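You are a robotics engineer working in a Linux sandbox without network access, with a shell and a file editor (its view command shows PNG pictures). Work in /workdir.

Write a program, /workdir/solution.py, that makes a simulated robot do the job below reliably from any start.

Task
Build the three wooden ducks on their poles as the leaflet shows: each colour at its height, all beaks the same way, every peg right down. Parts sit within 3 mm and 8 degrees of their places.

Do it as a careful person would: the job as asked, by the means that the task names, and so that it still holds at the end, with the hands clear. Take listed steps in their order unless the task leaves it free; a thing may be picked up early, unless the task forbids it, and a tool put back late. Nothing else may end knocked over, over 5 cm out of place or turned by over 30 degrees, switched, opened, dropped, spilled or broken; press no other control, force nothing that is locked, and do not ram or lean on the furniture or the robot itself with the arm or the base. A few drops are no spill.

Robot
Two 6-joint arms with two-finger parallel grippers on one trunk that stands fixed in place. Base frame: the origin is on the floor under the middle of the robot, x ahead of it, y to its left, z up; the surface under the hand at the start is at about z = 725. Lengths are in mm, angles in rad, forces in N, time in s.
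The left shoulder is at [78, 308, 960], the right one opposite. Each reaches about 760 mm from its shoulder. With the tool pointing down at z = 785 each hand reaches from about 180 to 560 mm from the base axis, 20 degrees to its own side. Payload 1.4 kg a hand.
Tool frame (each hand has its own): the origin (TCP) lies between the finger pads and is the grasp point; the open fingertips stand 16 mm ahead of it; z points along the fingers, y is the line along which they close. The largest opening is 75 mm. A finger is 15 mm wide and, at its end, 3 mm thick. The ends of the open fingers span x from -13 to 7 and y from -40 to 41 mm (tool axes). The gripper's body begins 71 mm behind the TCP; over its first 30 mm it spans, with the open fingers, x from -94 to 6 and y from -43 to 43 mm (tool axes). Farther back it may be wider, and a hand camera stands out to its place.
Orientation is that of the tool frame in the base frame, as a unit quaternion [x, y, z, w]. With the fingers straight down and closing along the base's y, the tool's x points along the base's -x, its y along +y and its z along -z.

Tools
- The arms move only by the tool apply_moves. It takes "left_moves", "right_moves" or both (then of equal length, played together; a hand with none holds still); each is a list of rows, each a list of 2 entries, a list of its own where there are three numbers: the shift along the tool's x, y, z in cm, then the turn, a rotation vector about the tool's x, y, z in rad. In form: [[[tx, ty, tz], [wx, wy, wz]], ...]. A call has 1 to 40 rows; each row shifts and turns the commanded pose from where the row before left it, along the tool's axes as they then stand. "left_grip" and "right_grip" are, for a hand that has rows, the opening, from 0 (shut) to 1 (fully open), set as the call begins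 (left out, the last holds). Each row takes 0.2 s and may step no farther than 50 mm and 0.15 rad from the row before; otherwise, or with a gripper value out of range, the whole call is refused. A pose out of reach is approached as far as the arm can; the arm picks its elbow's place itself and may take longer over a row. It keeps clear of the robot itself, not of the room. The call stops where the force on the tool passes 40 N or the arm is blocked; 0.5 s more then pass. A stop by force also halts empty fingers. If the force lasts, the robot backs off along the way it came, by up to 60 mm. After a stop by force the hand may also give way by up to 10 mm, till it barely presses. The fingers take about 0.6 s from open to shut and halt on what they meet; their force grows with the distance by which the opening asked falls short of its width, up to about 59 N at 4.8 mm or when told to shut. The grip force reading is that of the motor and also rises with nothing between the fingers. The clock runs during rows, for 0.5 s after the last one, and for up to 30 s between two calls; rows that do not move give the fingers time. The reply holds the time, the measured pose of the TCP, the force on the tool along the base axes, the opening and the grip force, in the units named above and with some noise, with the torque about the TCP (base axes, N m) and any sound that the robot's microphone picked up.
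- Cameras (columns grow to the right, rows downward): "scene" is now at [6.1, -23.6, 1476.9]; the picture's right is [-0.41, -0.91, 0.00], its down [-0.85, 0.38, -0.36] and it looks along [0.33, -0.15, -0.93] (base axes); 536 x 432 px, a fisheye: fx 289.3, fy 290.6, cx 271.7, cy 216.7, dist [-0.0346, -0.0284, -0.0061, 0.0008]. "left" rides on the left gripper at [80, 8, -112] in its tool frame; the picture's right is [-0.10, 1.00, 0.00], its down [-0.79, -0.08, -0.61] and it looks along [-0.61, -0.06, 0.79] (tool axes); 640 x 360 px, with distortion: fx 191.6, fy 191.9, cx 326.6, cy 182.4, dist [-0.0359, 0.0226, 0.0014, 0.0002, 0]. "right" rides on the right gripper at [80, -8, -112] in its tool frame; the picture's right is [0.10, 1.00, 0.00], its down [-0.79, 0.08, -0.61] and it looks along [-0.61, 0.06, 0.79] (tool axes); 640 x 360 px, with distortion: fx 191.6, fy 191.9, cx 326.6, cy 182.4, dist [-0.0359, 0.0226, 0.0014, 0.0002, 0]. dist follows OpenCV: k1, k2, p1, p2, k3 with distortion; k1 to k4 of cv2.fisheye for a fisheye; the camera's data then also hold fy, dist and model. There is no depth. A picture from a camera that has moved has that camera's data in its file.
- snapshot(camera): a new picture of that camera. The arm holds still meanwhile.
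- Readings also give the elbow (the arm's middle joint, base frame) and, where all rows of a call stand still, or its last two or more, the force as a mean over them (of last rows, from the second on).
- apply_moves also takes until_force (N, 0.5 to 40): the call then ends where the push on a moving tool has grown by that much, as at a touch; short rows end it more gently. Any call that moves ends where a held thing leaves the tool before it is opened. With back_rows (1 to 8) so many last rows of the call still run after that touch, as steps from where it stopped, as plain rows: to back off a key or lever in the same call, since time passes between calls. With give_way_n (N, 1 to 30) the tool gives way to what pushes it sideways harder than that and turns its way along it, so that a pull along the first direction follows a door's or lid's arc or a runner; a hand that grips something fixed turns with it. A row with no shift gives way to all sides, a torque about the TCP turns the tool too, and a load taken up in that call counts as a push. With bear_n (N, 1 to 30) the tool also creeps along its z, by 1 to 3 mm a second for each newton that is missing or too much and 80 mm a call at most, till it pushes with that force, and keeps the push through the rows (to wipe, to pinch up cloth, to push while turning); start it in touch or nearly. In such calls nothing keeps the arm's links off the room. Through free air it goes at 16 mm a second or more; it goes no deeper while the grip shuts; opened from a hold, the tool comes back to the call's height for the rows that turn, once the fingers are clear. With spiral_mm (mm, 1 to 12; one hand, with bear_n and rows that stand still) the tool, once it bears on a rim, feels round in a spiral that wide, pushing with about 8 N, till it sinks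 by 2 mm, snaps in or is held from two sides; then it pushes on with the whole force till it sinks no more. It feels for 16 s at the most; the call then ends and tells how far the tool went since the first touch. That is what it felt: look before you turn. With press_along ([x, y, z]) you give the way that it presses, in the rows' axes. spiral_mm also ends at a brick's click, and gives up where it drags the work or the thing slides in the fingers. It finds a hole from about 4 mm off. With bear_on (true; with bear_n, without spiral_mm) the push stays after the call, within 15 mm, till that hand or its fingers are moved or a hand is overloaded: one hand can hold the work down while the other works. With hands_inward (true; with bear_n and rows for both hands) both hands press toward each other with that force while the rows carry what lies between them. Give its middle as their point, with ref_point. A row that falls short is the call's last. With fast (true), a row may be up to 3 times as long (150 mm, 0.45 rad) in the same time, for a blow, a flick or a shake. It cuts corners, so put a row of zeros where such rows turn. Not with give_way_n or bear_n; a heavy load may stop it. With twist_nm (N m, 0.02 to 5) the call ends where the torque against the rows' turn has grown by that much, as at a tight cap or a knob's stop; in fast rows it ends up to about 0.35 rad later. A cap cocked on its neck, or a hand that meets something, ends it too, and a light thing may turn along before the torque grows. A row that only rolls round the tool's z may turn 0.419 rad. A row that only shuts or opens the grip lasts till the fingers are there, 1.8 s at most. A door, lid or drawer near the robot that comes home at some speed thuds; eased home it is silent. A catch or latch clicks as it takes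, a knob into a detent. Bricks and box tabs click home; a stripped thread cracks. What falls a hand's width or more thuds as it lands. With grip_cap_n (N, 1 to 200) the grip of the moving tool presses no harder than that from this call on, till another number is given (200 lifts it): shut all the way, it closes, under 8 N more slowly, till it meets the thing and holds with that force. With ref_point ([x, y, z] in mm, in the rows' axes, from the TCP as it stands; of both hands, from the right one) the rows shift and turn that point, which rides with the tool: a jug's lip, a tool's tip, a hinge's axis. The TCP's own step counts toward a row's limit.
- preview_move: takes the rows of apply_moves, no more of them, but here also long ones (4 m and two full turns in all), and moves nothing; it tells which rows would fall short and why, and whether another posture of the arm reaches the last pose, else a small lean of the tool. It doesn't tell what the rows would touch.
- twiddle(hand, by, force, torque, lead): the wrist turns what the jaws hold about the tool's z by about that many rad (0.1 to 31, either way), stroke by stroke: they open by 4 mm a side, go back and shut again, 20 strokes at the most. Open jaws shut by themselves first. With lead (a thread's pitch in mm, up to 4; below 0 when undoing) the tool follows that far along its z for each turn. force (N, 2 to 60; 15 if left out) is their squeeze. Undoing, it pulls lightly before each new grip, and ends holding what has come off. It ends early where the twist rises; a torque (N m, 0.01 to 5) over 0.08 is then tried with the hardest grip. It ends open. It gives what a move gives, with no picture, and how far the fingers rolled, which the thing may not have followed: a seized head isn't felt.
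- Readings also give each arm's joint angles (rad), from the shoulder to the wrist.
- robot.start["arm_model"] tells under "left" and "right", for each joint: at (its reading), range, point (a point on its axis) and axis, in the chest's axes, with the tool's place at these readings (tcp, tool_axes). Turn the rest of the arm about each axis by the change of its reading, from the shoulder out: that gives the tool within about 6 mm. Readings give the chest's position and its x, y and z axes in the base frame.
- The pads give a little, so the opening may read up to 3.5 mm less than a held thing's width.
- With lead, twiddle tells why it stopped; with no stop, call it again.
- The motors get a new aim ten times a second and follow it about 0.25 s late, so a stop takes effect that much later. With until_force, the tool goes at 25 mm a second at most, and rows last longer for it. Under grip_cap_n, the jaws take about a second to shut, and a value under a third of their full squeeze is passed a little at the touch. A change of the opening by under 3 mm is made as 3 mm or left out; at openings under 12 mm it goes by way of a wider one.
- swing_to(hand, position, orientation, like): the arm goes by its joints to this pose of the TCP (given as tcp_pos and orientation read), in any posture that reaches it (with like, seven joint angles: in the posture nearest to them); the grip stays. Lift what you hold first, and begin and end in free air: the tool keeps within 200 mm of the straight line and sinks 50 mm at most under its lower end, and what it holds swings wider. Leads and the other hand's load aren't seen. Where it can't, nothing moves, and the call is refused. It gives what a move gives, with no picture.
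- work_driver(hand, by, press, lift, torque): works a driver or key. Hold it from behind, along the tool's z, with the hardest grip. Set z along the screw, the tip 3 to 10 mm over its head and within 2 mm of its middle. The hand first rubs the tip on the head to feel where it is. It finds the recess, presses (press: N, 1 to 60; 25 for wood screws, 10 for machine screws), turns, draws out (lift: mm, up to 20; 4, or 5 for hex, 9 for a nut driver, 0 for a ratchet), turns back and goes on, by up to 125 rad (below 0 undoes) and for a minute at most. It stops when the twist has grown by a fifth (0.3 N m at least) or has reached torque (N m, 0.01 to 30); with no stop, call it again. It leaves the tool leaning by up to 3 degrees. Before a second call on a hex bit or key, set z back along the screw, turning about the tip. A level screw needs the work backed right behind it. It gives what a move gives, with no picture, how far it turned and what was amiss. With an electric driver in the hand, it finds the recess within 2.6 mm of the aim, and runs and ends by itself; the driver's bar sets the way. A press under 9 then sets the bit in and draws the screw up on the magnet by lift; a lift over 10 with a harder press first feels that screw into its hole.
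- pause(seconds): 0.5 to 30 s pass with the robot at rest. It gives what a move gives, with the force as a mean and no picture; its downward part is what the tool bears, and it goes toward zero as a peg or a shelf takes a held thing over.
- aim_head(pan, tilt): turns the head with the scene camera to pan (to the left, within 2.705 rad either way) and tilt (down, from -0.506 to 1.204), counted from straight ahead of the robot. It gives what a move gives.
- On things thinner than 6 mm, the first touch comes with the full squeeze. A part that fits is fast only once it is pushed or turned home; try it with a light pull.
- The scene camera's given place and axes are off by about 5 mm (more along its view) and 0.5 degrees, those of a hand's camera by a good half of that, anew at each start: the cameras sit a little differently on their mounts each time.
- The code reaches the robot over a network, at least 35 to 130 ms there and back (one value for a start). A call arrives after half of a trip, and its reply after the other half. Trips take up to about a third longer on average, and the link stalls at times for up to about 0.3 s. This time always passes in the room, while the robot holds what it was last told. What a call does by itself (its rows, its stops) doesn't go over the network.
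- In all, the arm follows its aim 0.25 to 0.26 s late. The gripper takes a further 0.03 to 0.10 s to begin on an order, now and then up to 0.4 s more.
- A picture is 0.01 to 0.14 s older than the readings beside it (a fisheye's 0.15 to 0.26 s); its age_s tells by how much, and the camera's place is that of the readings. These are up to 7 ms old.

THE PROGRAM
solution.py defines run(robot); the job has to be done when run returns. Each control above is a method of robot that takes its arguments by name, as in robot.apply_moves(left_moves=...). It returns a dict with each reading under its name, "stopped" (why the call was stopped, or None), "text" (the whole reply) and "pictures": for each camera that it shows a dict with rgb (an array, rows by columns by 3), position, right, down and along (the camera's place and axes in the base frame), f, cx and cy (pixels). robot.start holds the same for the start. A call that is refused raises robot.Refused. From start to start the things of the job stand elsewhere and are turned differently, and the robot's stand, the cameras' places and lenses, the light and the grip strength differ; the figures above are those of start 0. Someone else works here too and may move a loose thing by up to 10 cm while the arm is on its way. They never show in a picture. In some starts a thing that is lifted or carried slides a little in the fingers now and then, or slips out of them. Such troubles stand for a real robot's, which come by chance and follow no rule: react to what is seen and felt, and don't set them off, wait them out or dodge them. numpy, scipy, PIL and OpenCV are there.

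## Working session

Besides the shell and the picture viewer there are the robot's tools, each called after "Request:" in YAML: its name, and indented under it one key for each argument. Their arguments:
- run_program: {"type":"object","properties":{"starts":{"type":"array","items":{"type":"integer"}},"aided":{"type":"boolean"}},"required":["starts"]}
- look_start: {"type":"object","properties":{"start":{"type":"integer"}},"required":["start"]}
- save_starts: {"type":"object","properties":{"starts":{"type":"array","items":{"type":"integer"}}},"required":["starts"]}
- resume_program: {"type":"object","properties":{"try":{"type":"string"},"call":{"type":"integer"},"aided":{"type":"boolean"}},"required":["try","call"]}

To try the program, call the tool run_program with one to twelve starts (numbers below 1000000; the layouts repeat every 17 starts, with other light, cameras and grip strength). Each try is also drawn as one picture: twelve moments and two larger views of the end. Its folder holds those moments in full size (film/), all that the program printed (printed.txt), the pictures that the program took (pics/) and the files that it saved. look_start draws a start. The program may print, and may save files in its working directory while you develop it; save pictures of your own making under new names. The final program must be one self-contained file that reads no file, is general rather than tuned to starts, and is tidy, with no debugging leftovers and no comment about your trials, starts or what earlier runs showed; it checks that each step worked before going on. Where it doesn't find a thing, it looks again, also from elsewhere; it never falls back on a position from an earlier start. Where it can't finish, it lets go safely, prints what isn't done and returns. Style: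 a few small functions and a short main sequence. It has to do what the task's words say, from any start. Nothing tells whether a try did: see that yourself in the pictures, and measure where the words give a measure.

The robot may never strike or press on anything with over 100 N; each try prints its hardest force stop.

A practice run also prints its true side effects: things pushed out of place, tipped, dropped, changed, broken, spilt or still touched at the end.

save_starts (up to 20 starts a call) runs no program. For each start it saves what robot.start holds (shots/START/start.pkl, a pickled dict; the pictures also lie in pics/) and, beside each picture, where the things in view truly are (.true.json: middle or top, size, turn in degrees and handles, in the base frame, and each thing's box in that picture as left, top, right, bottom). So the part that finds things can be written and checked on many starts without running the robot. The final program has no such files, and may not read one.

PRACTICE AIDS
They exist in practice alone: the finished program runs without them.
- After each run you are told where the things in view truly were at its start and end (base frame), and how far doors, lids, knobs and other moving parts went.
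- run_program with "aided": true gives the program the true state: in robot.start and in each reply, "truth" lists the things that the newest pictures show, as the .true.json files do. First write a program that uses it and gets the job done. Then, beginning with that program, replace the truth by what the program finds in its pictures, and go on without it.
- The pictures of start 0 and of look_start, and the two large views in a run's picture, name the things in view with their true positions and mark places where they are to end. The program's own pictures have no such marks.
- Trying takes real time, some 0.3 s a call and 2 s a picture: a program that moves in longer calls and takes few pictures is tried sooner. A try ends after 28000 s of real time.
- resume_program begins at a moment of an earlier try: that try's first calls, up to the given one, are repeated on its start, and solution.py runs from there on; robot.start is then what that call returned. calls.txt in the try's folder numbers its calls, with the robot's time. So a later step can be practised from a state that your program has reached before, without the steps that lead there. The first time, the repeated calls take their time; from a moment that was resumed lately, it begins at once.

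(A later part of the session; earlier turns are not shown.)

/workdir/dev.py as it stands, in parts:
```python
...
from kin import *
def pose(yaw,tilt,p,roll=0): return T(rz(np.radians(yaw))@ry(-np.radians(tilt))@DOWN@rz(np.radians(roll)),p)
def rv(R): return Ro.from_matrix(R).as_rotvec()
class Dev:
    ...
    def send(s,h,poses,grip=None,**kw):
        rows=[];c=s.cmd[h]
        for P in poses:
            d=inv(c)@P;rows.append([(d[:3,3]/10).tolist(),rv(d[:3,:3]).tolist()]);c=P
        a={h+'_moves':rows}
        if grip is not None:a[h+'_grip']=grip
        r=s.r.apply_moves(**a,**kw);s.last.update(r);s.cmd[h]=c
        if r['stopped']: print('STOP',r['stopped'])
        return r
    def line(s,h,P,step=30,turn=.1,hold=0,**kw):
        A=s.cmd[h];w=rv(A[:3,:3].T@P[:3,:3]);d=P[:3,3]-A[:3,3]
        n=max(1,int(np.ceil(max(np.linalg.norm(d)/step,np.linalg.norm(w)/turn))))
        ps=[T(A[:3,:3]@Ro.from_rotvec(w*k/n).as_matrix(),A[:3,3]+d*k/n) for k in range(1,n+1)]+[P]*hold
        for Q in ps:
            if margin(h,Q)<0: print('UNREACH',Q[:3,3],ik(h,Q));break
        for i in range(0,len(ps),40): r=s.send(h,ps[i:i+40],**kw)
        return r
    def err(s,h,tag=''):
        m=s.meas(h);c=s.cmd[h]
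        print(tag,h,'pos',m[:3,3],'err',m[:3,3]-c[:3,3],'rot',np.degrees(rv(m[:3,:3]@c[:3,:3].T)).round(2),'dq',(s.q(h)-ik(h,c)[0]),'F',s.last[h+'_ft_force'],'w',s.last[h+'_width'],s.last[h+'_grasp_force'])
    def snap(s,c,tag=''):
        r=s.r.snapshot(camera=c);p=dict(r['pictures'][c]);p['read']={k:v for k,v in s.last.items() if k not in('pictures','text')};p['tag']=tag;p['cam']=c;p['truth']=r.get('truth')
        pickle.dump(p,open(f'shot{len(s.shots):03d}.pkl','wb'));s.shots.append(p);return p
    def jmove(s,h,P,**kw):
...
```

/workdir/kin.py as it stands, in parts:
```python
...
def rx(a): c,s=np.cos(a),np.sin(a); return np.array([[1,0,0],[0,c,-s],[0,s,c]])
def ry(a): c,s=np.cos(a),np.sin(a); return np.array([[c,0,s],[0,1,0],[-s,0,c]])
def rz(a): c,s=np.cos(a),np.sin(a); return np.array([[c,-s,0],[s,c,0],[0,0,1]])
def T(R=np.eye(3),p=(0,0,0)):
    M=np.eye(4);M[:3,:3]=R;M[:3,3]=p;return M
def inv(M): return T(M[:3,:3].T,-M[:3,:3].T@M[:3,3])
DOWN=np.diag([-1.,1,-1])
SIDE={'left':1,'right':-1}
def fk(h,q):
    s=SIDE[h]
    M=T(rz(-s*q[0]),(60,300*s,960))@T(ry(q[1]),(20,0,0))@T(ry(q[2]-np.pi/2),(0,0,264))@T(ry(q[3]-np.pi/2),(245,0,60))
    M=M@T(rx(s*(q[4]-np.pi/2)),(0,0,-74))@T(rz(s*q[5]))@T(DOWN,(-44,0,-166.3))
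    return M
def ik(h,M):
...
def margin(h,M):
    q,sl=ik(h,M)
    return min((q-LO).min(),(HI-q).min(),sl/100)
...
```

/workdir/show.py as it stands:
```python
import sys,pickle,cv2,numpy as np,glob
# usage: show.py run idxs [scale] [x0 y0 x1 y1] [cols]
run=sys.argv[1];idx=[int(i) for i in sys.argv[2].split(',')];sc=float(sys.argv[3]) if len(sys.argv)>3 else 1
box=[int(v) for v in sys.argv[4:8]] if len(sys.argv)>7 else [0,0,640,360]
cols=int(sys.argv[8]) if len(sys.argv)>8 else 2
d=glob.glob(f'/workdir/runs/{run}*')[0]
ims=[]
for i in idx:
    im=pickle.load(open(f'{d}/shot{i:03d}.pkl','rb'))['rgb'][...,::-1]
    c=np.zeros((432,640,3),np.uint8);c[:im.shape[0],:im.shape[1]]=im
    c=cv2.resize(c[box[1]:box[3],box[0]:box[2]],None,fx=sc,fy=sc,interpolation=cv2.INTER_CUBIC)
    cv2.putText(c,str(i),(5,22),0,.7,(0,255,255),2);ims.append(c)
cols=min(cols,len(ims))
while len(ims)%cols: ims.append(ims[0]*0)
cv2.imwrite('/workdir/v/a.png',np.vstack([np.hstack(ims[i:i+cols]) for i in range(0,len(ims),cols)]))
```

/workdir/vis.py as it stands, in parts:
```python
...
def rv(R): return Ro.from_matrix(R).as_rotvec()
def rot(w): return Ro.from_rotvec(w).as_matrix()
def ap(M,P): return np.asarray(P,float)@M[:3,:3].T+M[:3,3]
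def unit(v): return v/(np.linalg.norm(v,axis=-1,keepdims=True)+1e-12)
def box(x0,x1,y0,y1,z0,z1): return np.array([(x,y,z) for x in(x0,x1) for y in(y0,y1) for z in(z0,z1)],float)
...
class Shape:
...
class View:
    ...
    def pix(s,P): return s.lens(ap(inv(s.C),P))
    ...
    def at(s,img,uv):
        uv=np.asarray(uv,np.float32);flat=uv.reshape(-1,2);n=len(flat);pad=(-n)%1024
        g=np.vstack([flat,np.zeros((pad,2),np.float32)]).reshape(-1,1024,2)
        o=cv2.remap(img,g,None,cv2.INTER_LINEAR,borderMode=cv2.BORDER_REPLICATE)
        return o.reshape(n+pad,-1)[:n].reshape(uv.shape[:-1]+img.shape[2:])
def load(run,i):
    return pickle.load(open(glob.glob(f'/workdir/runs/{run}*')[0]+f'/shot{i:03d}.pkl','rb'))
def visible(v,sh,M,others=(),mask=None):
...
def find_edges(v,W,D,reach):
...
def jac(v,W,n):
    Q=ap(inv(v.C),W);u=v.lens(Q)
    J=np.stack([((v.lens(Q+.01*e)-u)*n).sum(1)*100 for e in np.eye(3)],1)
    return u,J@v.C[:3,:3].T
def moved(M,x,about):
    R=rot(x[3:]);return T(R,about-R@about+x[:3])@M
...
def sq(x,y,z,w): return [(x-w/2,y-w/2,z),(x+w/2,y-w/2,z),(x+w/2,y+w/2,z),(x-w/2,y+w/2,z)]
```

View /workdir/v/a.png

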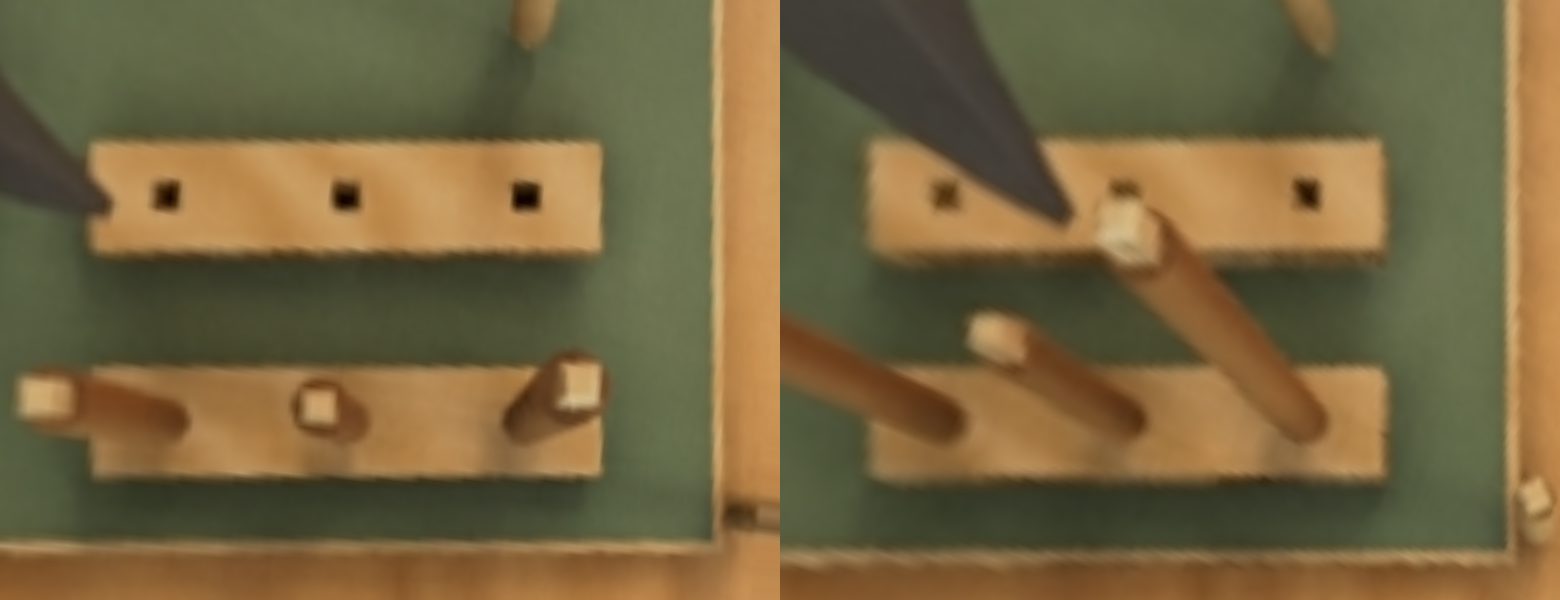

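```bash
cd /workdir; cat >> vis.py <<'E'
def greenness(v):
    if not hasattr(v,'green'):
        I=cv2.GaussianBlur(v.img,(0,0),.6);R,G,B=I[...,0],I[...,1],I[...,2]
        v.green=np.clip((np.minimum(G-R,1.5*(G-B)))/(G+R+15),-.12,.06)
    return v.green
def find_felt(v,W,D,out,reach):
    uv=v.pix(W);t=v.pix(W+.1*D)-uv;scale=np.linalg.norm(t,axis=1)*10;t=unit(t);n=np.c_[-t[:,1],t[:,0]]
    n*=np.sign(((v.pix(W+.1*out)-uv)*n).sum(1))[:,None]
    s=np.arange(-reach-4,reach+4.1,1.)
    g=v.at(greenness(v),uv[:,None]+s[None,:,None]*n[:,None])
    ins=np.minimum(g[:,:-6],g[:,1:-5]);d=np.clip(ins+.01,0,.03)/.03*(g[:,2:-4]-g[:,4:-2]);s=s[3:-3]
    j=(d*np.exp(-.5*(s/reach)**2)).argmax(1)
    return uv+n*s[j][:,None],n,np.clip((d[np.arange(len(j)),j]-.02)/.04,0,1),scale
E
cat > t3.py <<'E'
from vis import *
UP=(0,0,1)
masks=pickle.load(open('masks.pkl','rb'))
def fitcam(v,items,mask,reaches,L=np.diag([.02]*3+[100]*3)):
    for reach in reaches:
        Ws=[];Ds=[];ids=[];Os=[]
        for k,(sh,M) in enumerate(items):
            i=visible(v,sh,M,[(a,b,-.05) for j,(a,b) in enumerate(items) if j!=k],mask)
            if reach>4:
                d=ap(inv(M),v.C[:3,3])-sh.P[i];f1=(sh.N1[i]*d).sum(1)>0;f2=(sh.N2[i]*d).sum(1)>0
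                keep=(f1!=f2) if k else (sh.P[i,2]>-.01)
                i=i[keep];o=unit(sh.N1[i]+sh.N2[i])
                Os.append(-o@M[:3,:3].T if k else o*(1,1,0))
            Ws.append(ap(M,sh.P[i]));Ds.append(sh.D[i]@M[:3,:3].T);ids.append(np.c_[np.full(len(i),k),i])
        W=np.vstack(Ws);D=np.vstack(Ds);ids=np.vstack(ids)
        u,n,w,sc=find_felt(v,W,D,np.vstack(Os),reach) if reach>4 else find_edges(v,W,D,reach);w=w*np.clip(sc,0,1)
        for it in range(4):
            p,J=jac(v,W,n);r=((u-p)*n).sum(1);c=v.C[:3,3]
            A=-np.c_[J,np.cross(W-c,J)];ww=w/(1+(r/(.2*reach+.1))**2)/max(1,reach/4)**2
            d=np.r_[c-v.prior[:3,3],rv(v.C[:3,:3]@v.prior[:3,:3].T)]
            H=A.T@(A*ww[:,None])+L
            v.C=moved(v.C,np.linalg.solve(H,A.T@(ww*r)-L@d),c)
    v.H=H;v.obs=(ids,W,u,n,w,r)
    return (w*(abs(r)<.7)).sum()/w.sum(),np.sqrt(np.average(np.minimum(r*r,1),weights=w))
def scene(x,y,p=None):
    a=dict(fx=141,fy=406,hs=95,hw=9,rw=18,rl=85,r2=-25,rz=14,sz=30);a.update(p or {})
    felt=Shape([box(-a['fx'],a['fx'],-a['fy'],a['fy'],-.03,0)],step=4)
    stand=Shape([box(-45,45,-145,145,0,a['sz'])],[(sq(0,y,a['sz'],a['hw']),UP) for y in(-a['hs'],0,a['hs'])],step=3)
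    rack=Shape([box(-a['rw'],a['rw'],-a['rl'],a['rl'],0,a['rz'])],[(sq(0,y,a['rz'],a['hw']),UP) for y in(-60,0,60)],step=3)
    rack0=Shape([box(-a['rw'],a['rw'],-a['rl'],a['rl'],0,a['rz'])],step=3)
    return [(felt,T(p=(x,y,734))),(stand,T(p=(x+10,y,734))),(rack0,T(p=(x-100,y-280,734))),(rack,T(p=(x+a['r2'],y-280,734)))]
RUNS=(('006_start8',(500,-15)),('006_start17',(500,-115)))
if __name__=='__main__':
    out={}
    for run,(x,y) in RUNS:
        items=scene(x,y)
        for i in range(1,61):
            v=View(load(run,i));v.prior=v.given;s=fitcam(v,items,masks[run,v.p['cam']],[30,20,12,8,5,3,2,2])
            d=inv(v.given)@v.C;out[run,i]=v.C
            if i%4==0 or s[0]<.85: print(run,i,np.round(s,2),d[:3,3].round(1),np.degrees(rv(d[:3,:3])).round(2))
    pickle.dump(out,open('cams.pkl','wb'))
E
time python3 t3.py
```

```text
006_start8 4 [0.9  0.39] [ 2.2  1.1 -1.6] [-0.34  0.21  4.66]
006_start8 8 [0.94 0.32] [ 5.5 -1.3 -1.2] [0.8  0.39 4.96]
006_start8 12 [0.97 0.25] [ 10.3 -12.1   3.6] [-3.91 -1.6   3.28]
006_start8 16 [0.94 0.3 ] [ 9.5 -9.8  1.4] [-3.61 -1.27  3.65]
006_start8 20 [0.91 0.35] [ 4.7  1.1 -1. ] [0.68 0.57 4.83]
006_start8 24 [0.94 0.32] [6.6 5.4 0.7] [ 2.19 -1.78  2.93]
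006_start8 28 [0.91 0.37] [7.5 5.1 1.7] [ 2.82 -1.74  2.86]
006_start8 32 [0.97 0.26] [ -3.7  -1.2 -13.1] [0.9  0.04 0.84]
006_start8 33 [0.84 0.43] [  0.5   1.3 -10.2] [-0.35  0.28  1.  ]
006_start8 36 [0.9  0.38] [ -1.2   0.1 -10. ] [-0.55  0.25  0.85]
006_start8 40 [0.94 0.31] [ 0.5 -0.4 -4.7] [-0.6  -1.03 -0.33]
006_start8 41 [0.85 0.44] [ 4.2  3.7 -8.7] [-0.06 -1.48  0.25]
006_start8 44 [0.84 0.45] [ -1.7  -1.5 -12.9] [0.43 0.57 1.22]
006_start8 48 [0.94 0.34] [-3.9  0.5 -7.9] [ 0.98 -0.84  0.04]
006_start8 52 [0.98 0.24] [ -2.8  -2.8 -12.4] [0.59 0.23 1.23]
006_start8 54 [0.81 0.47] [ 2.7  3.2 -9.3] [ 0.03 -1.18  0.12]
006_start8 56 [0.95 0.28] [ 1.5  3.8 -8.4] [ 0.05 -1.11  0.15]
006_start8 60 [0.93 0.32] [  1.1   2.  -10.5] [ 0.33 -0.79 -0.12]
006_start17 1 [0.84 0.45] [10.1  5.   2.6] [ 2.19 -0.98  2.82]
006_start17 4 [0.9  0.42] [9.  3.9 2.9] [ 2.13 -1.28  2.59]
006_start17 8 [0.88 0.44] [7.3 0.5 7.2] [-0.7  -0.25  3.39]
006_start17 10 [0.85 0.45] [8.5 1.9 5.9] [-0.42 -0.49  3.64]
006_start17 12 [0.86 0.45] [ 8.2 -0.6  3.4] [ 1.43 -0.79  3.24]
006_start17 14 [0.82 0.46] [7.8 1.9 2.5] [ 1.84 -1.12  2.46]
006_start17 15 [0.8  0.51] [ 9.5 -3.7  7.2] [-1.74 -1.19  3.16]
006_start17 16 [0.92 0.36] [8.6 2.  1.8] [ 2.   -1.01  2.41]
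006_start17 20 [0.92 0.34] [5.6 0.2 3.9] [ 1.56 -1.07  2.87]
006_start17 23 [0.82 0.47] [8.4 3.6 3.5] [ 1.02 -0.92  2.76]
006_start17 24 [0.91 0.38] [8.3 4.6 3.6] [ 1.43 -2.37  1.66]
006_start17 28 [0.9  0.41] [ 9.  -0.4  6.5] [-0.53 -0.39  3.66]
006_start17 30 [0.79 0.5 ] [5.5 1.3 0.3] [ 1.2  -2.33  1.28]
006_start17 32 [0.94 0.35] [ 3.7  4.8 -2.6] [ 1.76 -1.25 -4.57]
006_start17 36 [0.91 0.38] [0.5 1.7 2.9] [ 0.85 -0.49 -5.9 ]
006_start17 39 [0.82 0.45] [ 3.1 -2.7  2.1] [-1.27 -1.64 -3.31]
006_start17 40 [0.88 0.42] [-12.2   4.4  -6.3] [ 4.8   1.89 -1.48]
006_start17 44 [0.91 0.4 ] [-9.8 -0.7 -8.2] [3.06 3.86 0.86]
006_start17 48 [0.95 0.33] [-3.9  1.2 -3.2] [2.43 3.78 1.12]
006_start17 49 [0.82 0.48] [-0.3  3.5  1.7] [ 1.97 -2.25 -4.67]
006_start17 52 [0.84 0.44] [ 7.1  1.9 -5.3] [ 1.2  -1.71 -3.42]
006_start17 56 [0.92 0.37] [-10.2   0.2  -8.3] [2.57 4.39 0.92]
006_start17 60 [0.92 0.38] [ 7.6 -0.8 -5.6] [ 1.08 -1.72 -4.55]
real	0m14.041s
user	0m13.310s
sys	0m0.387s
```

```bash
cd /workdir; cat > t5.py <<'E'
from t3 import *
cams=pickle.load(open('cams.pkl','rb'))
p=dict(fx=141,fy=406,hs=95,hw=9,rw=18,rl=85,r2=-25,rz=14,sz=30)
p={k:v+.01 for k,v in p.items()}
names=list(p)
def pts(items,ids): 
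    A=[ap(M,sh.P) for sh,M in items];off=np.cumsum([0]+[len(a) for a in A]);return np.vstack(A)[off[ids[:,0]]+ids[:,1]]
views={(run,i):View(load(run,i)) for run,_ in RUNS for i in range(1,61)}
for it in range(4):
    Hs={};
    for run,(x,y) in RUNS:
        items=scene(x,y,p);pert=[scene(x,y,{**p,k:p[k]+1e-3}) for k in names]
        for i in range(1,61):
            v=views[run,i];v.C=cams[run,i];v.prior=v.given
            s=fitcam(v,items,masks[run,v.p['cam']],[2,2]);cams[run,i]=v.C
            ids,W,u,n,w,r=v.obs;pp,J=jac(v,W,n);r=((u-pp)*n).sum(1);ww=w/(1+(r/.5)**2)
            B=np.stack([((pts(q,ids)-W)*J).sum(1)*1e3 for q in pert],1);A=np.c_[J,np.cross(W-v.C[:3,3],J)]
            Hi=np.linalg.inv(v.H);B2=B-A@(Hi@(A.T@(B*ww[:,None])))
            H,g,S=Hs.get((run,v.p['cam']),(0,0,[]));Hs[run,v.p['cam']]=(H+B2.T@(B2*ww[:,None]),g+B2.T@(ww*r),S+[s])
    if it==3:
        for k,(H,g,S) in Hs.items(): print(k,np.array(list(p.values()))+np.linalg.solve(H+np.eye(len(g)),g),np.mean(S,0))
    d=np.linalg.solve(sum(h[0] for h in Hs.values()),sum(h[1] for h in Hs.values()))
    for k,e in zip(names,d): p[k]+=e
    print({k:round(float(v),2) for k,v in p.items()})
pickle.dump(cams,open('cams.pkl','wb'))
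pickle.dump({k:(v.H,v.C,v.given,v.p['read'],v.p['cam']) for k,v in views.items()},open('calib.pkl','wb'))
E
time python3 t5.py
```

```text
{'fx': 140.93, 'fy': 405.89, 'hs': 96.45, 'hw': 8.79, 'rw': 17.99, 'rl': 84.88, 'r2': -24.88, 'rz': 13.7, 'sz': 29.51}
{'fx': 140.88, 'fy': 405.82, 'hs': 96.98, 'hw': 8.72, 'rw': 17.98, 'rl': 84.84, 'r2': -24.84, 'rz': 13.58, 'sz': 29.33}
{'fx': 140.86, 'fy': 405.78, 'hs': 97.12, 'hw': 8.7, 'rw': 17.97, 'rl': 84.83, 'r2': -24.82, 'rz': 13.53, 'sz': 29.27}
('006_start8', 'left') [140.996 406.465  97.107   8.692  17.938  84.807 -24.836  13.616  29.533] [0.953 0.29 ]
('006_start8', 'right') [141.003 405.677  97.241   8.685  17.995  84.83  -24.843  13.505  29.393] [0.939 0.304]
('006_start17', 'left') [140.688 405.697  97.084   8.656  18.043  84.953 -24.712  13.445  29.068] [0.92  0.363]
('006_start17', 'right') [140.695 405.431  97.213   8.731  17.955  84.818 -24.799  13.44   28.926] [0.931 0.347]
{'fx': 140.85, 'fy': 405.76, 'hs': 97.17, 'hw': 8.7, 'rw': 17.97, 'rl': 84.83, 'r2': -24.81, 'rz': 13.52, 'sz': 29.25}
real	0m23.061s
user	0m20.472s
sys	0m1.071s
```

```bash
cd /workdir; cat > t6.py <<'E'
from vis import *
from scipy.optimize import least_squares
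D=pickle.load(open('calib.pkl','rb'))
def tool(r,h): return T(Ro.from_quat(r[h+'_orientation']).as_matrix(),r[h+'_tcp_pos'])
def chain(h,q):
    s=SIDE[h];F=[];M=T(rz(-s*q[0]),(60,300*s,960));F.append((M[:3,3],-s*M[:3,2]))
    M=M@T(ry(q[1]),(20,0,0));F.append((M[:3,3],M[:3,1]));M=M@T(ry(q[2]-np.pi/2),(0,0,264));F.append((M[:3,3],M[:3,1]))
    M=M@T(ry(q[3]-np.pi/2),(245,0,60));F.append((M[:3,3],M[:3,1]));M=M@T(rx(s*(q[4]-np.pi/2)),(0,0,-74));F.append((M[:3,3],s*M[:3,0]))
    M=M@T(rz(s*q[5]));F.append((M[:3,3],s*M[:3,2]));return F,M@T(DOWN,(-44,0,-166.3))
def grav(h,q):
    F,M=chain(h,q);m=[(1,1.4,(F[1][0]+F[2][0])/2),(2,1.0,(F[2][0]+F[3][0])/2),(3,.45,(F[3][0]+F[4][0])/2),(5,1.0,ap(M,[-35,0,-105]))]
    return np.array([sum(np.cross(c-F[j][0],[0,0,-9.81*k])@F[j][1] for l,k,c in m if l>=j)/1000 for j in range(6)])
if __name__=='__main__':
  for run in('006_start8','006_start17'):
    for h in SIDE:
        L=[v for k,v in D.items() if k[0]==run and v[4]==h]
        Ms=[inv(tool(r,h))@g for H,C,g,r,_ in L];X=T(Ro.from_matrix([m[:3,:3] for m in Ms]).mean().as_matrix(),np.mean([m[:3,3] for m in Ms],0))
        print(run,h,'mount',X[:3,3],rv(X[:3,:3]),np.std([m[:3,3] for m in Ms],0))
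        Q=np.array([ik(h,g@inv(X))[0] for H,C,g,r,_ in L]);G=np.array([grav(h,q) for q in Q]);S=np.sign(np.diff(Q,axis=0,prepend=Q[:1]))
        def res(x,mode,raw=False):
            out=[]
            for (H,C,g,r,_),q,t,sg in zip(L,Q,G,S):
                dq=x[:6]+(x[12:18]*t if mode>0 else 0)+(x[18:24]*sg if mode>1 else 0)+(x[24:30]*(q-Q.mean(0)) if mode>2 else 0)+(x[30:36]*np.tanh(t/.1) if mode>3 else 0)
                P=fk(h,q+dq)@X@T(rot(x[9:12]),x[6:9])
                e=np.r_[C[:3,3]-P[:3,3],rv(C[:3,:3]@P[:3,:3].T)]
                cov=np.linalg.inv(H)*.5+np.diag([.3]*3+[.002]*3)**2
                out.append(e if raw else np.linalg.solve(np.linalg.cholesky(cov),e))
            if raw: return np.array(out)
            return np.r_[np.concatenate(out),x/np.r_[[.05]*6,[4]*3,[.01]*3,[.01]*6,[.01]*6,[.03]*6,[.01]*6]]
        for mode in range(5):
            s=least_squares(res,np.zeros(36),args=(mode,),loss='soft_l1',x_scale=np.r_[[.05]*6,[4]*3,[.01]*27],max_nfev=8);e=res(s.x,mode,True)
            print(mode,round(s.cost),'rms',np.median(abs(e[:,:3]),0)*1.5,np.degrees(np.median(abs(e[:,3:]),0))*1.5)
            if mode in(0,4): print(np.r_[np.degrees(s.x[:6]),s.x[6:9],np.degrees(s.x[9:36 if mode else 12])].reshape(-1,6).round(2))
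E
time python3 t6.py
```

```text
006_start8 left mount [  79.612    7.579 -111.898] [-0.497 -0.547  1.601] [0.481 0.629 0.243]
0 270 rms [1.144 1.29  1.457] [0.397 0.24  0.177]
[[ 1.24 -0.17  0.62 -0.45  3.4  -2.34]
 [ 3.17  0.03  0.1  -0.44  0.22  0.11]]
1 266 rms [1.287 1.254 1.393] [0.334 0.237 0.162]
2 214 rms [1.204 0.821 1.273] [0.326 0.275 0.168]
3 211 rms [1.11  0.803 1.218] [0.361 0.265 0.167]
4 208 rms [1.096 0.773 1.087] [0.321 0.308 0.165]
[[ 1.2   0.22  0.19 -0.53  3.37 -2.34]
 [ 3.    0.52 -0.84 -0.43  0.23  0.13]
 [-0.   -0.02  0.07 -0.09  0.05 -0.  ]
 [-0.17  0.01  0.02 -0.02 -0.07 -0.07]
 [ 0.01 -0.09  0.04  0.41 -0.03 -0.01]
 [ 0.    0.01  0.01  0.15  0.09 -0.02]]
006_start8 right mount [  79.465   -7.624 -110.194] [-0.534 -0.483  1.414] [0.47  0.613 0.199]
0 230 rms [1.236 1.51  1.55 ] [0.255 0.246 0.245]
[[ -0.54   0.54  -0.42   0.81  -0.17   0.11]
 [ -0.44   0.8  -10.    -0.11  -0.01   0.03]]
1 309 rms [1.655 2.958 1.465] [0.328 0.263 0.229]
2 304 rms [1.55  4.116 1.661] [0.332 0.269 0.12 ]
3 302 rms [1.599 4.128 1.694] [0.331 0.271 0.121]
4 299 rms [1.5   4.141 1.871] [0.331 0.239 0.125]
[[-0.43 -0.8  -0.39  1.58 -0.09  0.21]
 [-0.39 -1.61 -3.18  0.08 -0.04  0.01]
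 [ 0.    0.06 -0.05  0.03 -0.   -0.  ]
 [-0.09 -0.01 -0.01 -0.1  -0.07 -0.03]
 [-0.02  0.05 -0.01 -0.05 -0.01  0.  ]
 [-0.   -0.03 -0.02  0.09 -0.01 -0.  ]]
006_start17 left mount [  79.66     7.69  -111.776] [-0.497 -0.548  1.601] [0.411 0.488 0.312]
0 176 rms [1.207 1.334 1.51 ] [0.192 0.251 0.149]
[[ 0.25  0.89 -1.13  1.56  1.43 -2.64]
 [ 2.48  0.92  4.54 -0.03  0.04  0.01]]
1 152 rms [1.142 1.181 1.179] [0.17  0.256 0.143]
2 175 rms [1.217 0.978 1.342] [0.127 0.346 0.12 ]
3 172 rms [1.172 0.942 1.362] [0.137 0.354 0.074]
4 167 rms [1.238 0.928 1.402] [0.133 0.342 0.078]
[[ 0.28  1.03 -0.47  1.11  1.34 -2.59]
 [ 2.34  2.11  2.13 -0.02  0.08  0.07]
 [ 0.    0.01 -0.08  0.01  0.01  0.  ]
 [-0.13 -0.07  0.02 -0.    0.   -0.05]
 [-0.06 -0.06 -0.    0.03  0.01 -0.07]
 [ 0.    0.04 -0.02  0.05  0.03  0.  ]]
006_start17 right mount [  80.406   -7.859 -111.283] [-0.534 -0.484  1.415] [0.319 0.453 0.339]
0 678 rms [3.673 6.051 3.303] [0.674 0.432 0.241]
[[-1.05  2.85 -4.34  5.49 -0.25 -3.51]
 [ 4.79 -2.21 -2.55  0.34  0.14 -0.17]]
1 531 rms [3.002 5.271 3.016] [0.345 0.474 0.186]
2 530 rms [2.559 5.096 1.551] [0.351 0.795 0.108]
3 505 rms [2.975 4.575 1.942] [0.327 0.731 0.119]
4 461 rms [2.9   4.618 1.838] [0.35  0.618 0.117]
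[[-0.66  4.6  -2.92  5.75  0.09 -2.92]
 [ 4.22 -1.25 -5.19  0.23  0.24 -0.19]
 [-0.   -0.11 -0.46  0.07 -0.02  0.  ]
 [-0.14 -0.1   0.02 -0.1  -0.06 -0.11]
 [-0.27 -0.25  0.2  -0.07  0.    0.01]
 [-0.    0.18 -0.12  0.27 -0.14  0.  ]]
real	0m48.732s
user	0m43.675s
sys	0m0.237s
```

```bash
cd /workdir; cat > t7.py <<'E'
from t6 import *
def run_fit(h,L,Q,X,mode,extra=None):
    G=np.array([grav(h,q) for q in Q]);S=np.sign(np.diff(Q,axis=0,prepend=Q[:1]))
    sig=np.r_[[.05]*6,[4]*3,[.01]*3,[.01 if mode>0 else 1e-7]*6,[.01 if mode>1 else 1e-7]*6,[.03 if mode>2 else 1e-7]*6,[.01 if mode>3 else 1e-7]*6,[3 if mode>4 else 1e-7]*3,[.02 if mode>4 else 1e-7]*3]
    x=np.zeros(42)
    for it in range(8):
        A=np.diag(1/sig**2);b=-x/sig**2;E=[];cost=0
        for (H,C,g,r,_),q,t,sg in zip(L,Q,G,S):
            B=np.hstack([np.eye(6),np.zeros((6,6)),np.diag(t),np.diag(sg),np.diag(q-Q.mean(0)),np.diag(np.tanh(t/.1)),np.zeros((6,6))])
            F,M=chain(h,q+B@x);P=moved(M@X@T(rot(x[9:12]),x[6:9]),x[36:],np.array([60,300*SIDE[h],960]));c=P[:3,3]
            J=np.array([np.r_[np.cross(a,c-p),a] for p,a in F]).T@B
            J[:3,6:9]=P[:3,:3];J[3:,9:12]=P[:3,:3];J[:,36:]=np.eye(6);J[:3,39:]=np.cross(np.eye(3),c-[60,300*SIDE[h],960]).T
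            e=np.r_[C[:3,3]-c,rv(C[:3,:3]@P[:3,:3].T)];E.append(e)
            Wt=np.linalg.inv(np.linalg.inv(H)*.5+np.diag([.3]*3+[.002]*3)**2);m=e@Wt@e;w=1/(1+m/20);cost+=20*np.log(1+m/20)
            A+=w*J.T@Wt@J;b+=w*J.T@Wt@e
        x+=np.linalg.solve(A,b)
    e=np.array(E)
    print(' ',mode,round(cost),'rms',np.median(abs(e[:,:3]),0)*1.5,np.degrees(np.median(abs(e[:,3:]),0))*1.5)
    return x,e
if __name__=='__main__':
  for run in('006_start8','006_start17'):
    for h in SIDE:
        L=[v for k,v in D.items() if k[0]==run and v[4]==h]
        Qj=np.array([np.delete(r[h+'_joint angles'],2) for H,C,g,r,_ in L])
        for nm,Ms in(('tool',[inv(tool(r,h))@g for H,C,g,r,_ in L]),('joint',[inv(fk(h,q))@l[2] for q,l in zip(Qj,L)])):
            X=T(Ro.from_matrix([m[:3,:3] for m in Ms]).mean().as_matrix(),np.mean([m[:3,3] for m in Ms],0))
            print(run,h,nm,X[:3,3],rv(X[:3,:3]),np.std([m[:3,3] for m in Ms],0),np.degrees(np.std([rv(m[:3,:3]@X[:3,:3].T) for m in Ms],0)))
        Qc=np.array([ik(h,g@inv(X))[0] for H,C,g,r,_ in L])
        run_fit(h,L,Qc,X,0)
        for mode in (0,1,2,3,4,5):
            x,e=run_fit(h,L,Qj,X,mode)
            if mode in(0,5): print(np.r_[np.degrees(x[:6]),x[6:9],np.degrees(x[9:36]),x[36:39],np.degrees(x[39:])].reshape(-1,6).round(2)[:7 if mode else 2])
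E
time python3 t7.py
```

```text
006_start8 left tool [  79.612    7.579 -111.898] [-0.497 -0.547  1.601] [0.481 0.629 0.243] [0.072 0.064 0.07 ]
006_start8 left joint [  79.679    7.627 -111.872] [-0.496 -0.547  1.601] [0.477 0.667 0.292] [0.067 0.052 0.08 ]
  0 647 rms [1.156 1.416 1.399] [0.413 0.243 0.186]
  0 682 rms [1.362 1.253 1.926] [0.414 0.226 0.209]
[[ 1.3   0.03  0.18 -0.21  3.39 -2.27]
 [ 3.13 -0.69 -0.19 -0.45  0.22  0.11]]
  1 647 rms [1.499 1.209 1.214] [0.339 0.212 0.209]
  2 549 rms [1.214 0.939 1.353] [0.295 0.234 0.218]
  3 528 rms [1.094 0.888 1.201] [0.342 0.168 0.22 ]
  4 524 rms [1.091 0.787 1.31 ] [0.34  0.198 0.221]
  5 172 rms [0.576 0.599 0.527] [0.081 0.12  0.083]
[[ 0.53  0.28  1.46  0.15  2.53 -2.97]
 [ 2.83 -0.17 -0.89 -0.51  0.23 -0.04]
 [ 0.    0.06 -0.18  0.42 -0.31 -0.  ]
 [-0.18 -0.01  0.04 -0.01 -0.09 -0.02]
 [ 0.23 -0.12  0.04  0.36 -0.31 -0.05]
 [ 0.    0.01  0.06  0.15  0.04 -0.03]
 [ 1.33 -4.82 -5.76  0.11 -1.97 -0.08]]
006_start8 right tool [  79.465   -7.624 -110.194] [-0.534 -0.483  1.414] [0.47  0.613 0.199] [0.054 0.054 0.074]
006_start8 right joint [  79.483   -7.662 -110.202] [-0.534 -0.483  1.414] [0.506 0.663 0.271] [0.067 0.057 0.071]
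  0 556 rms [1.243 1.488 1.616] [0.265 0.209 0.249]
  0 542 rms [1.141 1.139 1.641] [0.238 0.229 0.251]
[[ -0.47   0.42  -0.03   0.52  -0.22   0.16]
 [ -0.54   1.43 -10.54  -0.15  -0.05   0.01]]
  1 506 rms [0.802 1.174 1.545] [0.204 0.18  0.25 ]
  2 389 rms [0.946 1.053 1.372] [0.184 0.179 0.15 ]
  3 349 rms [1.029 0.939 1.238] [0.198 0.123 0.103]
  4 344 rms [1.052 0.982 1.169] [0.2   0.15  0.101]
  5 171 rms [0.722 0.942 0.95 ] [0.104 0.141 0.148]
[[  0.04  -0.44   0.33   1.02  -0.8    0.67]
 [ -0.6    1.65 -11.2   -0.17  -0.     0.09]
 [  0.     0.07  -0.     0.18   0.05  -0.02]
 [ -0.13  -0.05   0.01  -0.04  -0.07  -0.07]
 [ -0.01   0.07   0.36   0.48  -0.03   0.02]
 [  0.    -0.02   0.01   0.13   0.05  -0.19]
 [  5.5   -2.33  -5.64  -0.25  -1.01   0.01]]
006_start17 left tool [  79.66     7.69  -111.776] [-0.497 -0.548  1.601] [0.411 0.488 0.312] [0.103 0.066 0.076]
006_start17 left joint [  79.667    7.652 -111.854] [-0.498 -0.547  1.602] [0.453 0.553 0.347] [0.111 0.06  0.074]
  0 442 rms [1.281 1.348 1.402] [0.175 0.224 0.142]
  0 487 rms [1.424 1.557 1.723] [0.273 0.201 0.201]
[[ 0.29  0.98 -1.23  1.44  1.45 -2.6 ]
 [ 2.6   0.88  4.08  0.06  0.02  0.01]]
  1 413 rms [1.396 1.55  1.074] [0.174 0.229 0.196]
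  2 341 rms [1.314 1.249 0.868] [0.225 0.254 0.136]
  3 308 rms [1.239 1.039 0.983] [0.215 0.247 0.124]
  4 303 rms [1.23  1.017 0.95 ] [0.19  0.184 0.122]
  5 229 rms [1.017 0.681 0.47 ] [0.081 0.239 0.101]
[[ 0.25  0.75 -0.6   1.26  1.34 -2.68]
 [ 2.57  0.55  3.7  -0.06  0.07 -0.07]
 [ 0.   -0.03  0.15  0.38 -0.46  0.01]
 [-0.11 -0.07  0.05  0.01 -0.08 -0.05]
 [ 0.08  0.52  0.01  0.31 -0.8  -0.07]
 [ 0.    0.03 -0.02  0.11 -0.    0.1 ]
 [ 4.56 -2.64 -2.82 -0.22 -0.63 -0.04]]
006_start17 right tool [  80.406   -7.859 -111.283] [-0.534 -0.484  1.415] [0.319 0.453 0.339] [0.111 0.069 0.079]
006_start17 right joint [  80.341   -7.82  -111.306] [-0.534 -0.485  1.415] [0.36  0.493 0.359] [0.121 0.063 0.075]
  0 1273 rms [2.583 5.72  4.021] [0.323 0.341 0.178]
  0 1271 rms [2.999 5.938 3.739] [0.318 0.379 0.227]
[[-0.82  3.66 -5.22  5.74  0.08 -3.13]
 [ 3.97 -1.73 -4.73  0.28  0.34 -0.11]]
  1 1135 rms [3.547 5.585 1.982] [0.31  0.442 0.218]
  2 961 rms [2.534 4.397 1.889] [0.301 0.546 0.21 ]
  3 792 rms [1.678 2.13  1.598] [0.322 0.633 0.481]
  4 785 rms [1.664 2.041 1.546] [0.304 0.671 0.465]
  5 217 rms [0.575 0.59  0.382] [0.088 0.102 0.112]
[[-0.11  0.82 -0.55  4.87 -0.54 -2.38]
 [ 3.34 -1.14 -6.39  0.02  0.31 -0.14]
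 [ 0.   -0.03  0.08 -0.21 -0.27 -0.  ]
 [-0.17 -0.05  0.04  0.   -0.1  -0.08]
 [-0.05  0.4  -0.11 -0.31 -0.24 -0.02]
 [ 0.    0.03 -0.02  0.18  0.13 -0.05]
 [18.55  1.19 -7.23 -0.17 -1.06 -0.02]]
real	0m6.376s
user	0m6.081s
sys	0m0.197s
```

```bash
cd /workdir; sed -i "s/        print(tag,h,'pos'/        print(tag,h,'pos'/; s/^def pose/import builtins\ndef print(*a): builtins.print(*a,file=open('log.txt','a'))\ndef pose/" dev.py
cat > solution.py <<'E'
import sys;sys.path.insert(0,'/workdir')
from dev import *
def run(robot):
    d=Dev(robot);rng=np.random.default_rng(1)
    park={'left':pose(30,0,(220,480,1000)),'right':pose(-30,0,(220,-480,1000))}
    for h in SIDE: d.jmove(h,park[h])
    d.last.update(robot.aim_head(pan=0,tilt=1.1));tr=d.snap('scene')['truth']
    st=[t for t in tr if 'long pole' in t['name']]
    sx,sy=st[0]['centre'][0]+110,st[0]['centre'][1]+340
    h='left'
    d.jmove(h,pose(0,-25,(sx-110,sy+290,860)))
    for g in (1,.7,.4,.2,0,1):
        d.line(h,d.cmd[h],grip=g,hold=4);d.snap(h,'fingers')
    for t in tr:
        if t['tilt']==90:
            c=np.array(t['centre']);h='left' if c[1]>-100 else 'right';n=0
            d.line(h,T(p=(0,0,940-d.cmd[h][2,3]))@d.cmd[h])
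            for k in range(3000):
                yaw=rng.uniform(-130,130);tilt=rng.uniform(5,38);R=pose(yaw,tilt,(0,0,0))
                P=T(p=c+rz(np.radians(yaw))@[rng.uniform(-20,50),rng.uniform(-30,30),0])@R;P[2,3]=800 if h=='left' else 830
                if margin(h,P)<.05 or margin(h,T(p=(0,0,60))@P)<.02 or (h=='right' and yaw>-60): continue
                if h=='right': continue
                d.jmove(h,T(p=(0,0,60))@P);d.line(h,P);d.snap(h,t['name']);d.line(h,T(p=(0,0,60))@P);n+=1
                if n==10:break
            d.line(h,T(p=(0,0,60))@d.cmd[h]);d.jmove(h,park[h])
    for P in (pose(0,20,(330,-20,900)),):
        d.jmove('right',P)
        for Q in (pose(-90,50,(330,130,900)),pose(-90,50,(290,130,950)),pose(-70,50,(290,140,960))):
            d.jmove('left',Q);d.snap('left','gripper');d.snap('right','gripper');d.snap('scene','gripper')
        d.jmove('left',park['left']);d.jmove('right',pose(70,20,(330,-100,900)));d.snap('scene')
E
```

```text
(no output)
```

Request:
run_program:
  starts: [2,12]
  aided: true

```text
start 2: the program ran to its end; ended at 101 s after 76 calls; force stops 0; side effects: none; picture: runs/007_start2/film.png
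truly, at the start (base frame, mm): short pole middle [450.0, -245.0, 783.0], turned -90.0 degrees; red duck body middle [382.0, 79.0, 736.0], turned 90.0 degrees; duck neck middle [447.0, -114.0, 762.0], turned 158.0 degrees; duck head middle [456.0, 356.0, 743.0], turned -112.0 degrees; long pole middle [450.0, -305.0, 813.0], turned -90.0 degrees; yellow duck body middle [389.0, 218.0, 741.0], turned 96.0 degrees; duck neck middle [465.0, -361.0, 762.0], turned 18.0 degrees; duck head middle [387.0, 434.0, 738.0], turned 13.0 degrees; middle pole middle [450.0, -185.0, 798.0], turned -90.0 degrees; blue duck body middle [586.0, 286.0, 750.0], turned 3.0 degrees; duck neck middle [493.0, -212.0, 762.0], turned 146.0 degrees; duck head middle [395.0, 345.0, 734.0], turned -105.0 degrees; walnut stand middle [560.0, 35.0, 749.0], turned -90.0 degrees; duck kit board middle [550.0, 35.0, 736.0], turned -90.0 degrees
truly, at the end (base frame, mm): short pole middle [450.0, -245.0, 783.0], turned -90.0 degrees; red duck body middle [382.0, 79.0, 736.0], turned 90.0 degrees; duck neck middle [447.0, -114.0, 762.0], turned 158.0 degrees; duck head middle [456.0, 356.0, 743.0], turned -112.0 degrees; long pole middle [450.0, -305.0, 813.0], turned -90.0 degrees; yellow duck body middle [389.0, 218.0, 741.0], turned 96.0 degrees; duck neck middle [465.0, -361.0, 762.0], turned 18.0 degrees; duck head middle [387.0, 434.0, 738.0], turned 13.0 degrees; middle pole middle [450.0, -185.0, 798.0], turned -90.0 degrees; blue duck body middle [586.0, 286.0, 750.0], turned 3.0 degrees; duck neck middle [493.0, -212.0, 762.0], turned 146.0 degrees; duck head middle [395.0, 345.0, 734.0], turned -105.0 degrees; duck kit board middle [550.0, 35.0, 736.0], turned -90.0 degrees; walnut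 stand middle [560.0, 35.0, 749.0], turned -90.0 degrees

start 12: the program ran to its end; ended at 160 s after 119 calls; force stops 0; side effects: none; picture: runs/007_start12/film.png
truly, at the start (base frame, mm): short pole middle [400.0, -395.0, 783.0], turned -90.0 degrees; red duck body middle [376.0, 88.0, 750.0], turned 68.0 degrees; duck neck middle [437.0, -302.0, 762.0], turned -169.0 degrees; duck head middle [332.0, 180.0, 734.0], turned -61.0 degrees; long pole middle [400.0, -455.0, 813.0], turned -90.0 degrees; yellow duck body middle [341.0, -156.0, 746.0], turned 149.0 degrees; duck neck middle [460.0, -507.0, 762.0], turned -83.0 degrees; duck head middle [464.0, 317.0, 734.0], turned -17.0 degrees; middle pole middle [400.0, -335.0, 798.0], turned -90.0 degrees; blue duck body middle [358.0, -6.0, 750.0], turned 155.0 degrees; duck neck middle [525.0, -404.0, 762.0], turned 85.0 degrees; duck head middle [398.0, -83.0, 743.0], turned 152.0 degrees; walnut stand middle [510.0, -115.0, 749.0], turned -90.0 degrees; duck kit board middle [500.0, -115.0, 736.0], turned -90.0 degrees
truly, at the end (base frame, mm): short pole middle [400.0, -395.0, 783.0], turned -90.0 degrees; red duck body middle [376.0, 88.0, 750.0], turned 68.0 degrees; duck neck middle [437.0, -302.0, 762.0], turned -169.0 degrees; duck head middle [332.0, 180.0, 734.0], turned -61.0 degrees; long pole middle [400.0, -455.0, 813.0], turned -90.0 degrees; yellow duck body middle [341.0, -156.0, 746.0], turned 149.0 degrees; duck head middle [464.0, 317.0, 734.0], turned -17.0 degrees; middle pole middle [400.0, -335.0, 798.0], turned -90.0 degrees; blue duck body middle [358.0, -6.0, 750.0], turned 155.0 degrees; duck head middle [398.0, -83.0, 743.0], turned 152.0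 degrees; walnut stand middle [510.0, -115.0, 749.0], turned -90.0 degrees; duck kit board middle [500.0, -115.0, 736.0], turned -90.0 degrees
```

```bash
cd /workdir; cat runs/007*/log.txt; ls runs/007_start2/shot* | wc -l;  ls runs/007_start12/shot* | wc -l; python3 show.py 007_start2 7,8,9,10,11,12,13,14,15,16,17,20 1 60 0 600 300 3
```

```text
UNREACH [400. 175. 860.] (array([0.271, 1.039, 0.907, 1.617, 1.457, 0.247]), np.float64(28.438788618463946))
UNREACH [400. 175. 860.] (array([0.271, 1.039, 0.907, 1.617, 1.457, 0.247]), np.float64(28.438788618463946))
UNREACH [400. 175. 860.] (array([0.271, 1.039, 0.907, 1.617, 1.457, 0.247]), np.float64(28.438788618463946))
UNREACH [400. 175. 860.] (array([0.271, 1.039, 0.907, 1.617, 1.457, 0.247]), np.float64(28.438788618463946))
UNREACH [400. 175. 860.] (array([0.271, 1.039, 0.907, 1.617, 1.457, 0.247]), np.float64(28.438788618463946))
UNREACH [400. 175. 860.] (array([0.271, 1.039, 0.907, 1.617, 1.457, 0.247]), np.float64(28.438788618463946))
UNREACH [400.    175.    886.667] (array([0.271, 1.024, 0.83 , 1.709, 1.457, 0.247]), np.float64(22.30236757433829))
UNREACH [444.796 324.74  858.991] (array([-0.05 ,  1.379,  0.24 ,  1.958,  1.592, -0.045]), np.float64(1.1368683772161603e-13))
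UNREACH [444.796 324.74  858.991] (array([-0.05 ,  1.379,  0.24 ,  1.958,  1.592, -0.045]), np.float64(1.1368683772161603e-13))
UNREACH [444.796 324.74  858.991] (array([-0.05 ,  1.379,  0.24 ,  1.958,  1.592, -0.045]), np.float64(1.1368683772161603e-13))
UNREACH [444.796 324.74  858.991] (array([-0.05 ,  1.379,  0.24 ,  1.958,  1.592, -0.045]), np.float64(1.1368683772161603e-13))
UNREACH [444.796 324.74  858.991] (array([-0.05 ,  1.379,  0.24 ,  1.958,  1.592, -0.045]), np.float64(1.1368683772161603e-13))
UNREACH [444.796 324.74  858.991] (array([-0.05 ,  1.379,  0.24 ,  1.958,  1.592, -0.045]), np.float64(1.1368683772161603e-13))
UNREACH [444.796 324.74  885.994] (array([-0.05 ,  1.329,  0.24 ,  2.009,  1.592, -0.045]), np.float64(-5.809915477203276))
27
37
```

View /workdir/v/a.png

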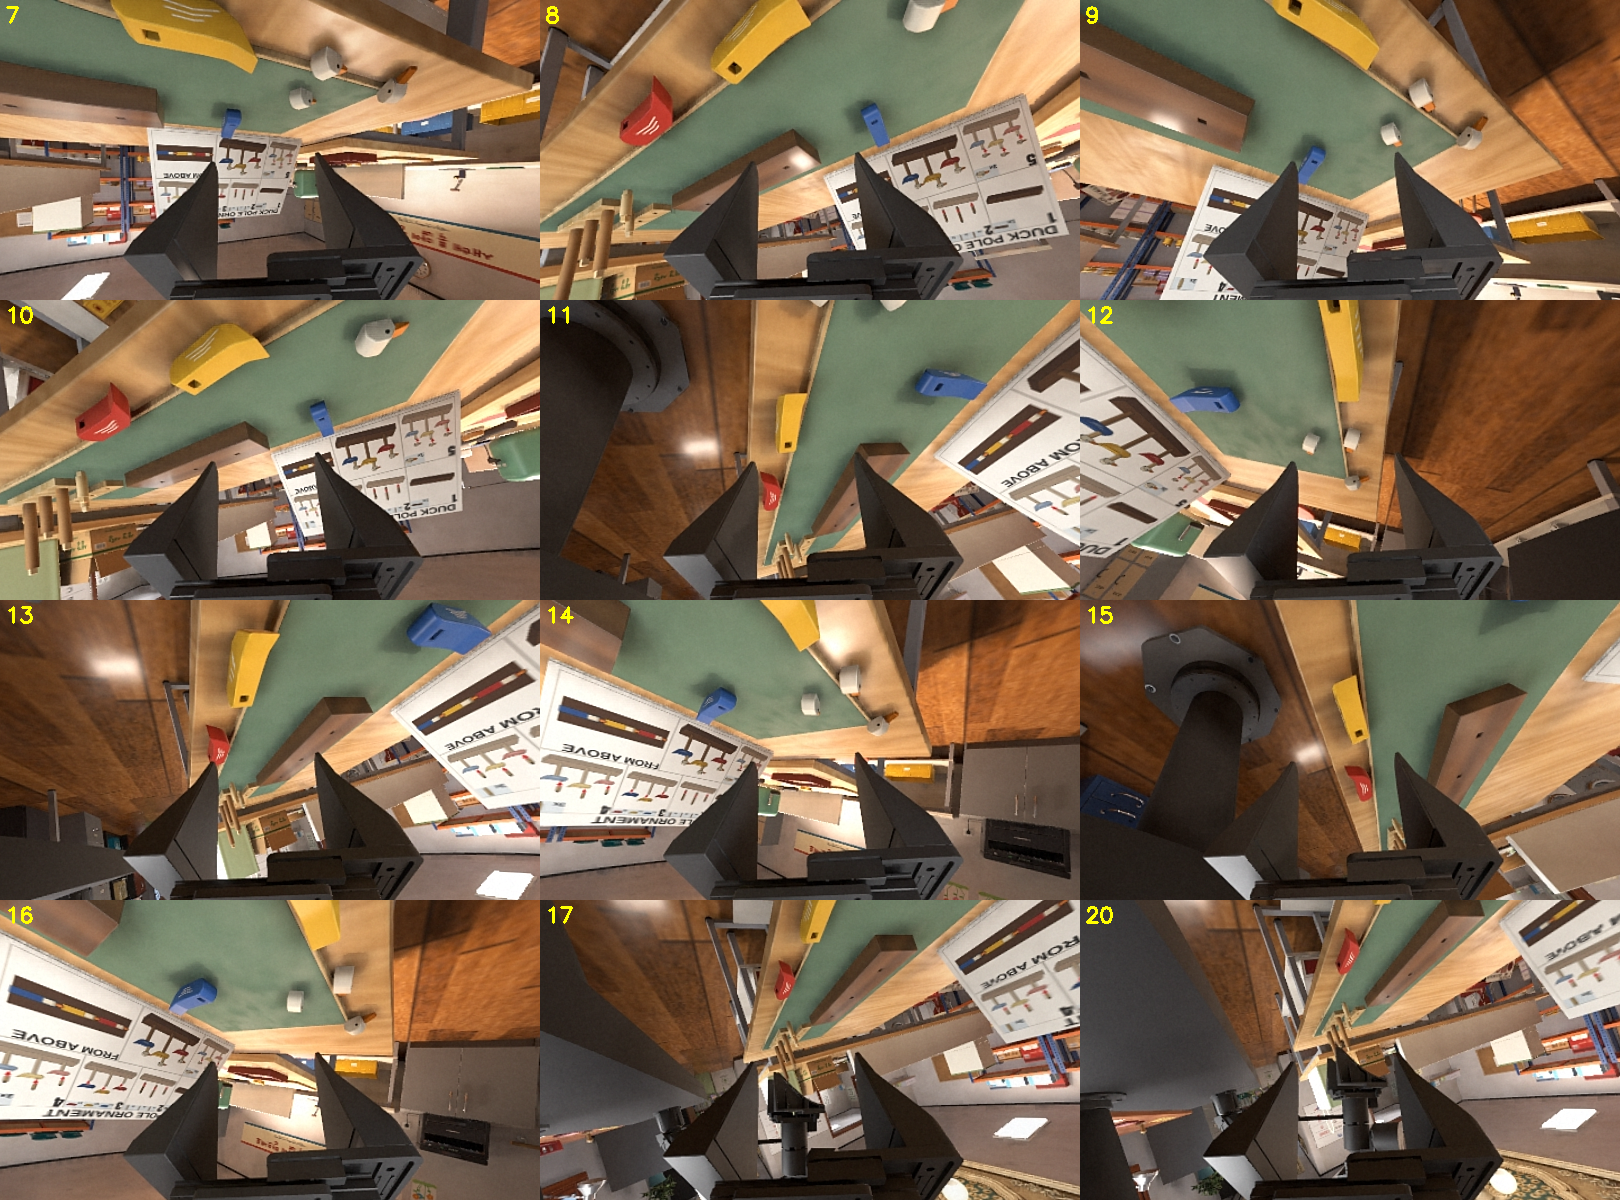

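```bash
cd /workdir; sed -i "s/print('UNREACH',Q\[:3,3\],ik(h,Q));break/raise Exception(('UNREACH',Q[:3,3],ik(h,Q)))/" dev.py
cat >> dev.py <<'E'
    def rec(s,h):
        pickle.dump((h,ik(h,s.cmd[h])[0],{k:v for k,v in s.last.items() if k.startswith(h)}),open('rec.pkl','ab'))
E
sed -i "s/        if r\['stopped'\]: print('STOP',r\['stopped'\])/        s.rec(h)\n        if r['stopped']: print('STOP',r['stopped'])/" dev.py
sed -i "s/pose(0,-25,(sx-110,sy+290,860))/pose(0,0,(sx-90,sy+270,830))/; s/d.line(h,T(p=(0,0,940-d.cmd\[h\]\[2,3\]))@d.cmd\[h\])/d.jmove(h,pose(0,20,(400,250,900)))/; s/d.line(h,T(p=(0,0,60))@d.cmd\[h\]);d.jmove(h,park\[h\])/d.jmove(h,park[h])/" solution.py
```

```text
(no output)
```

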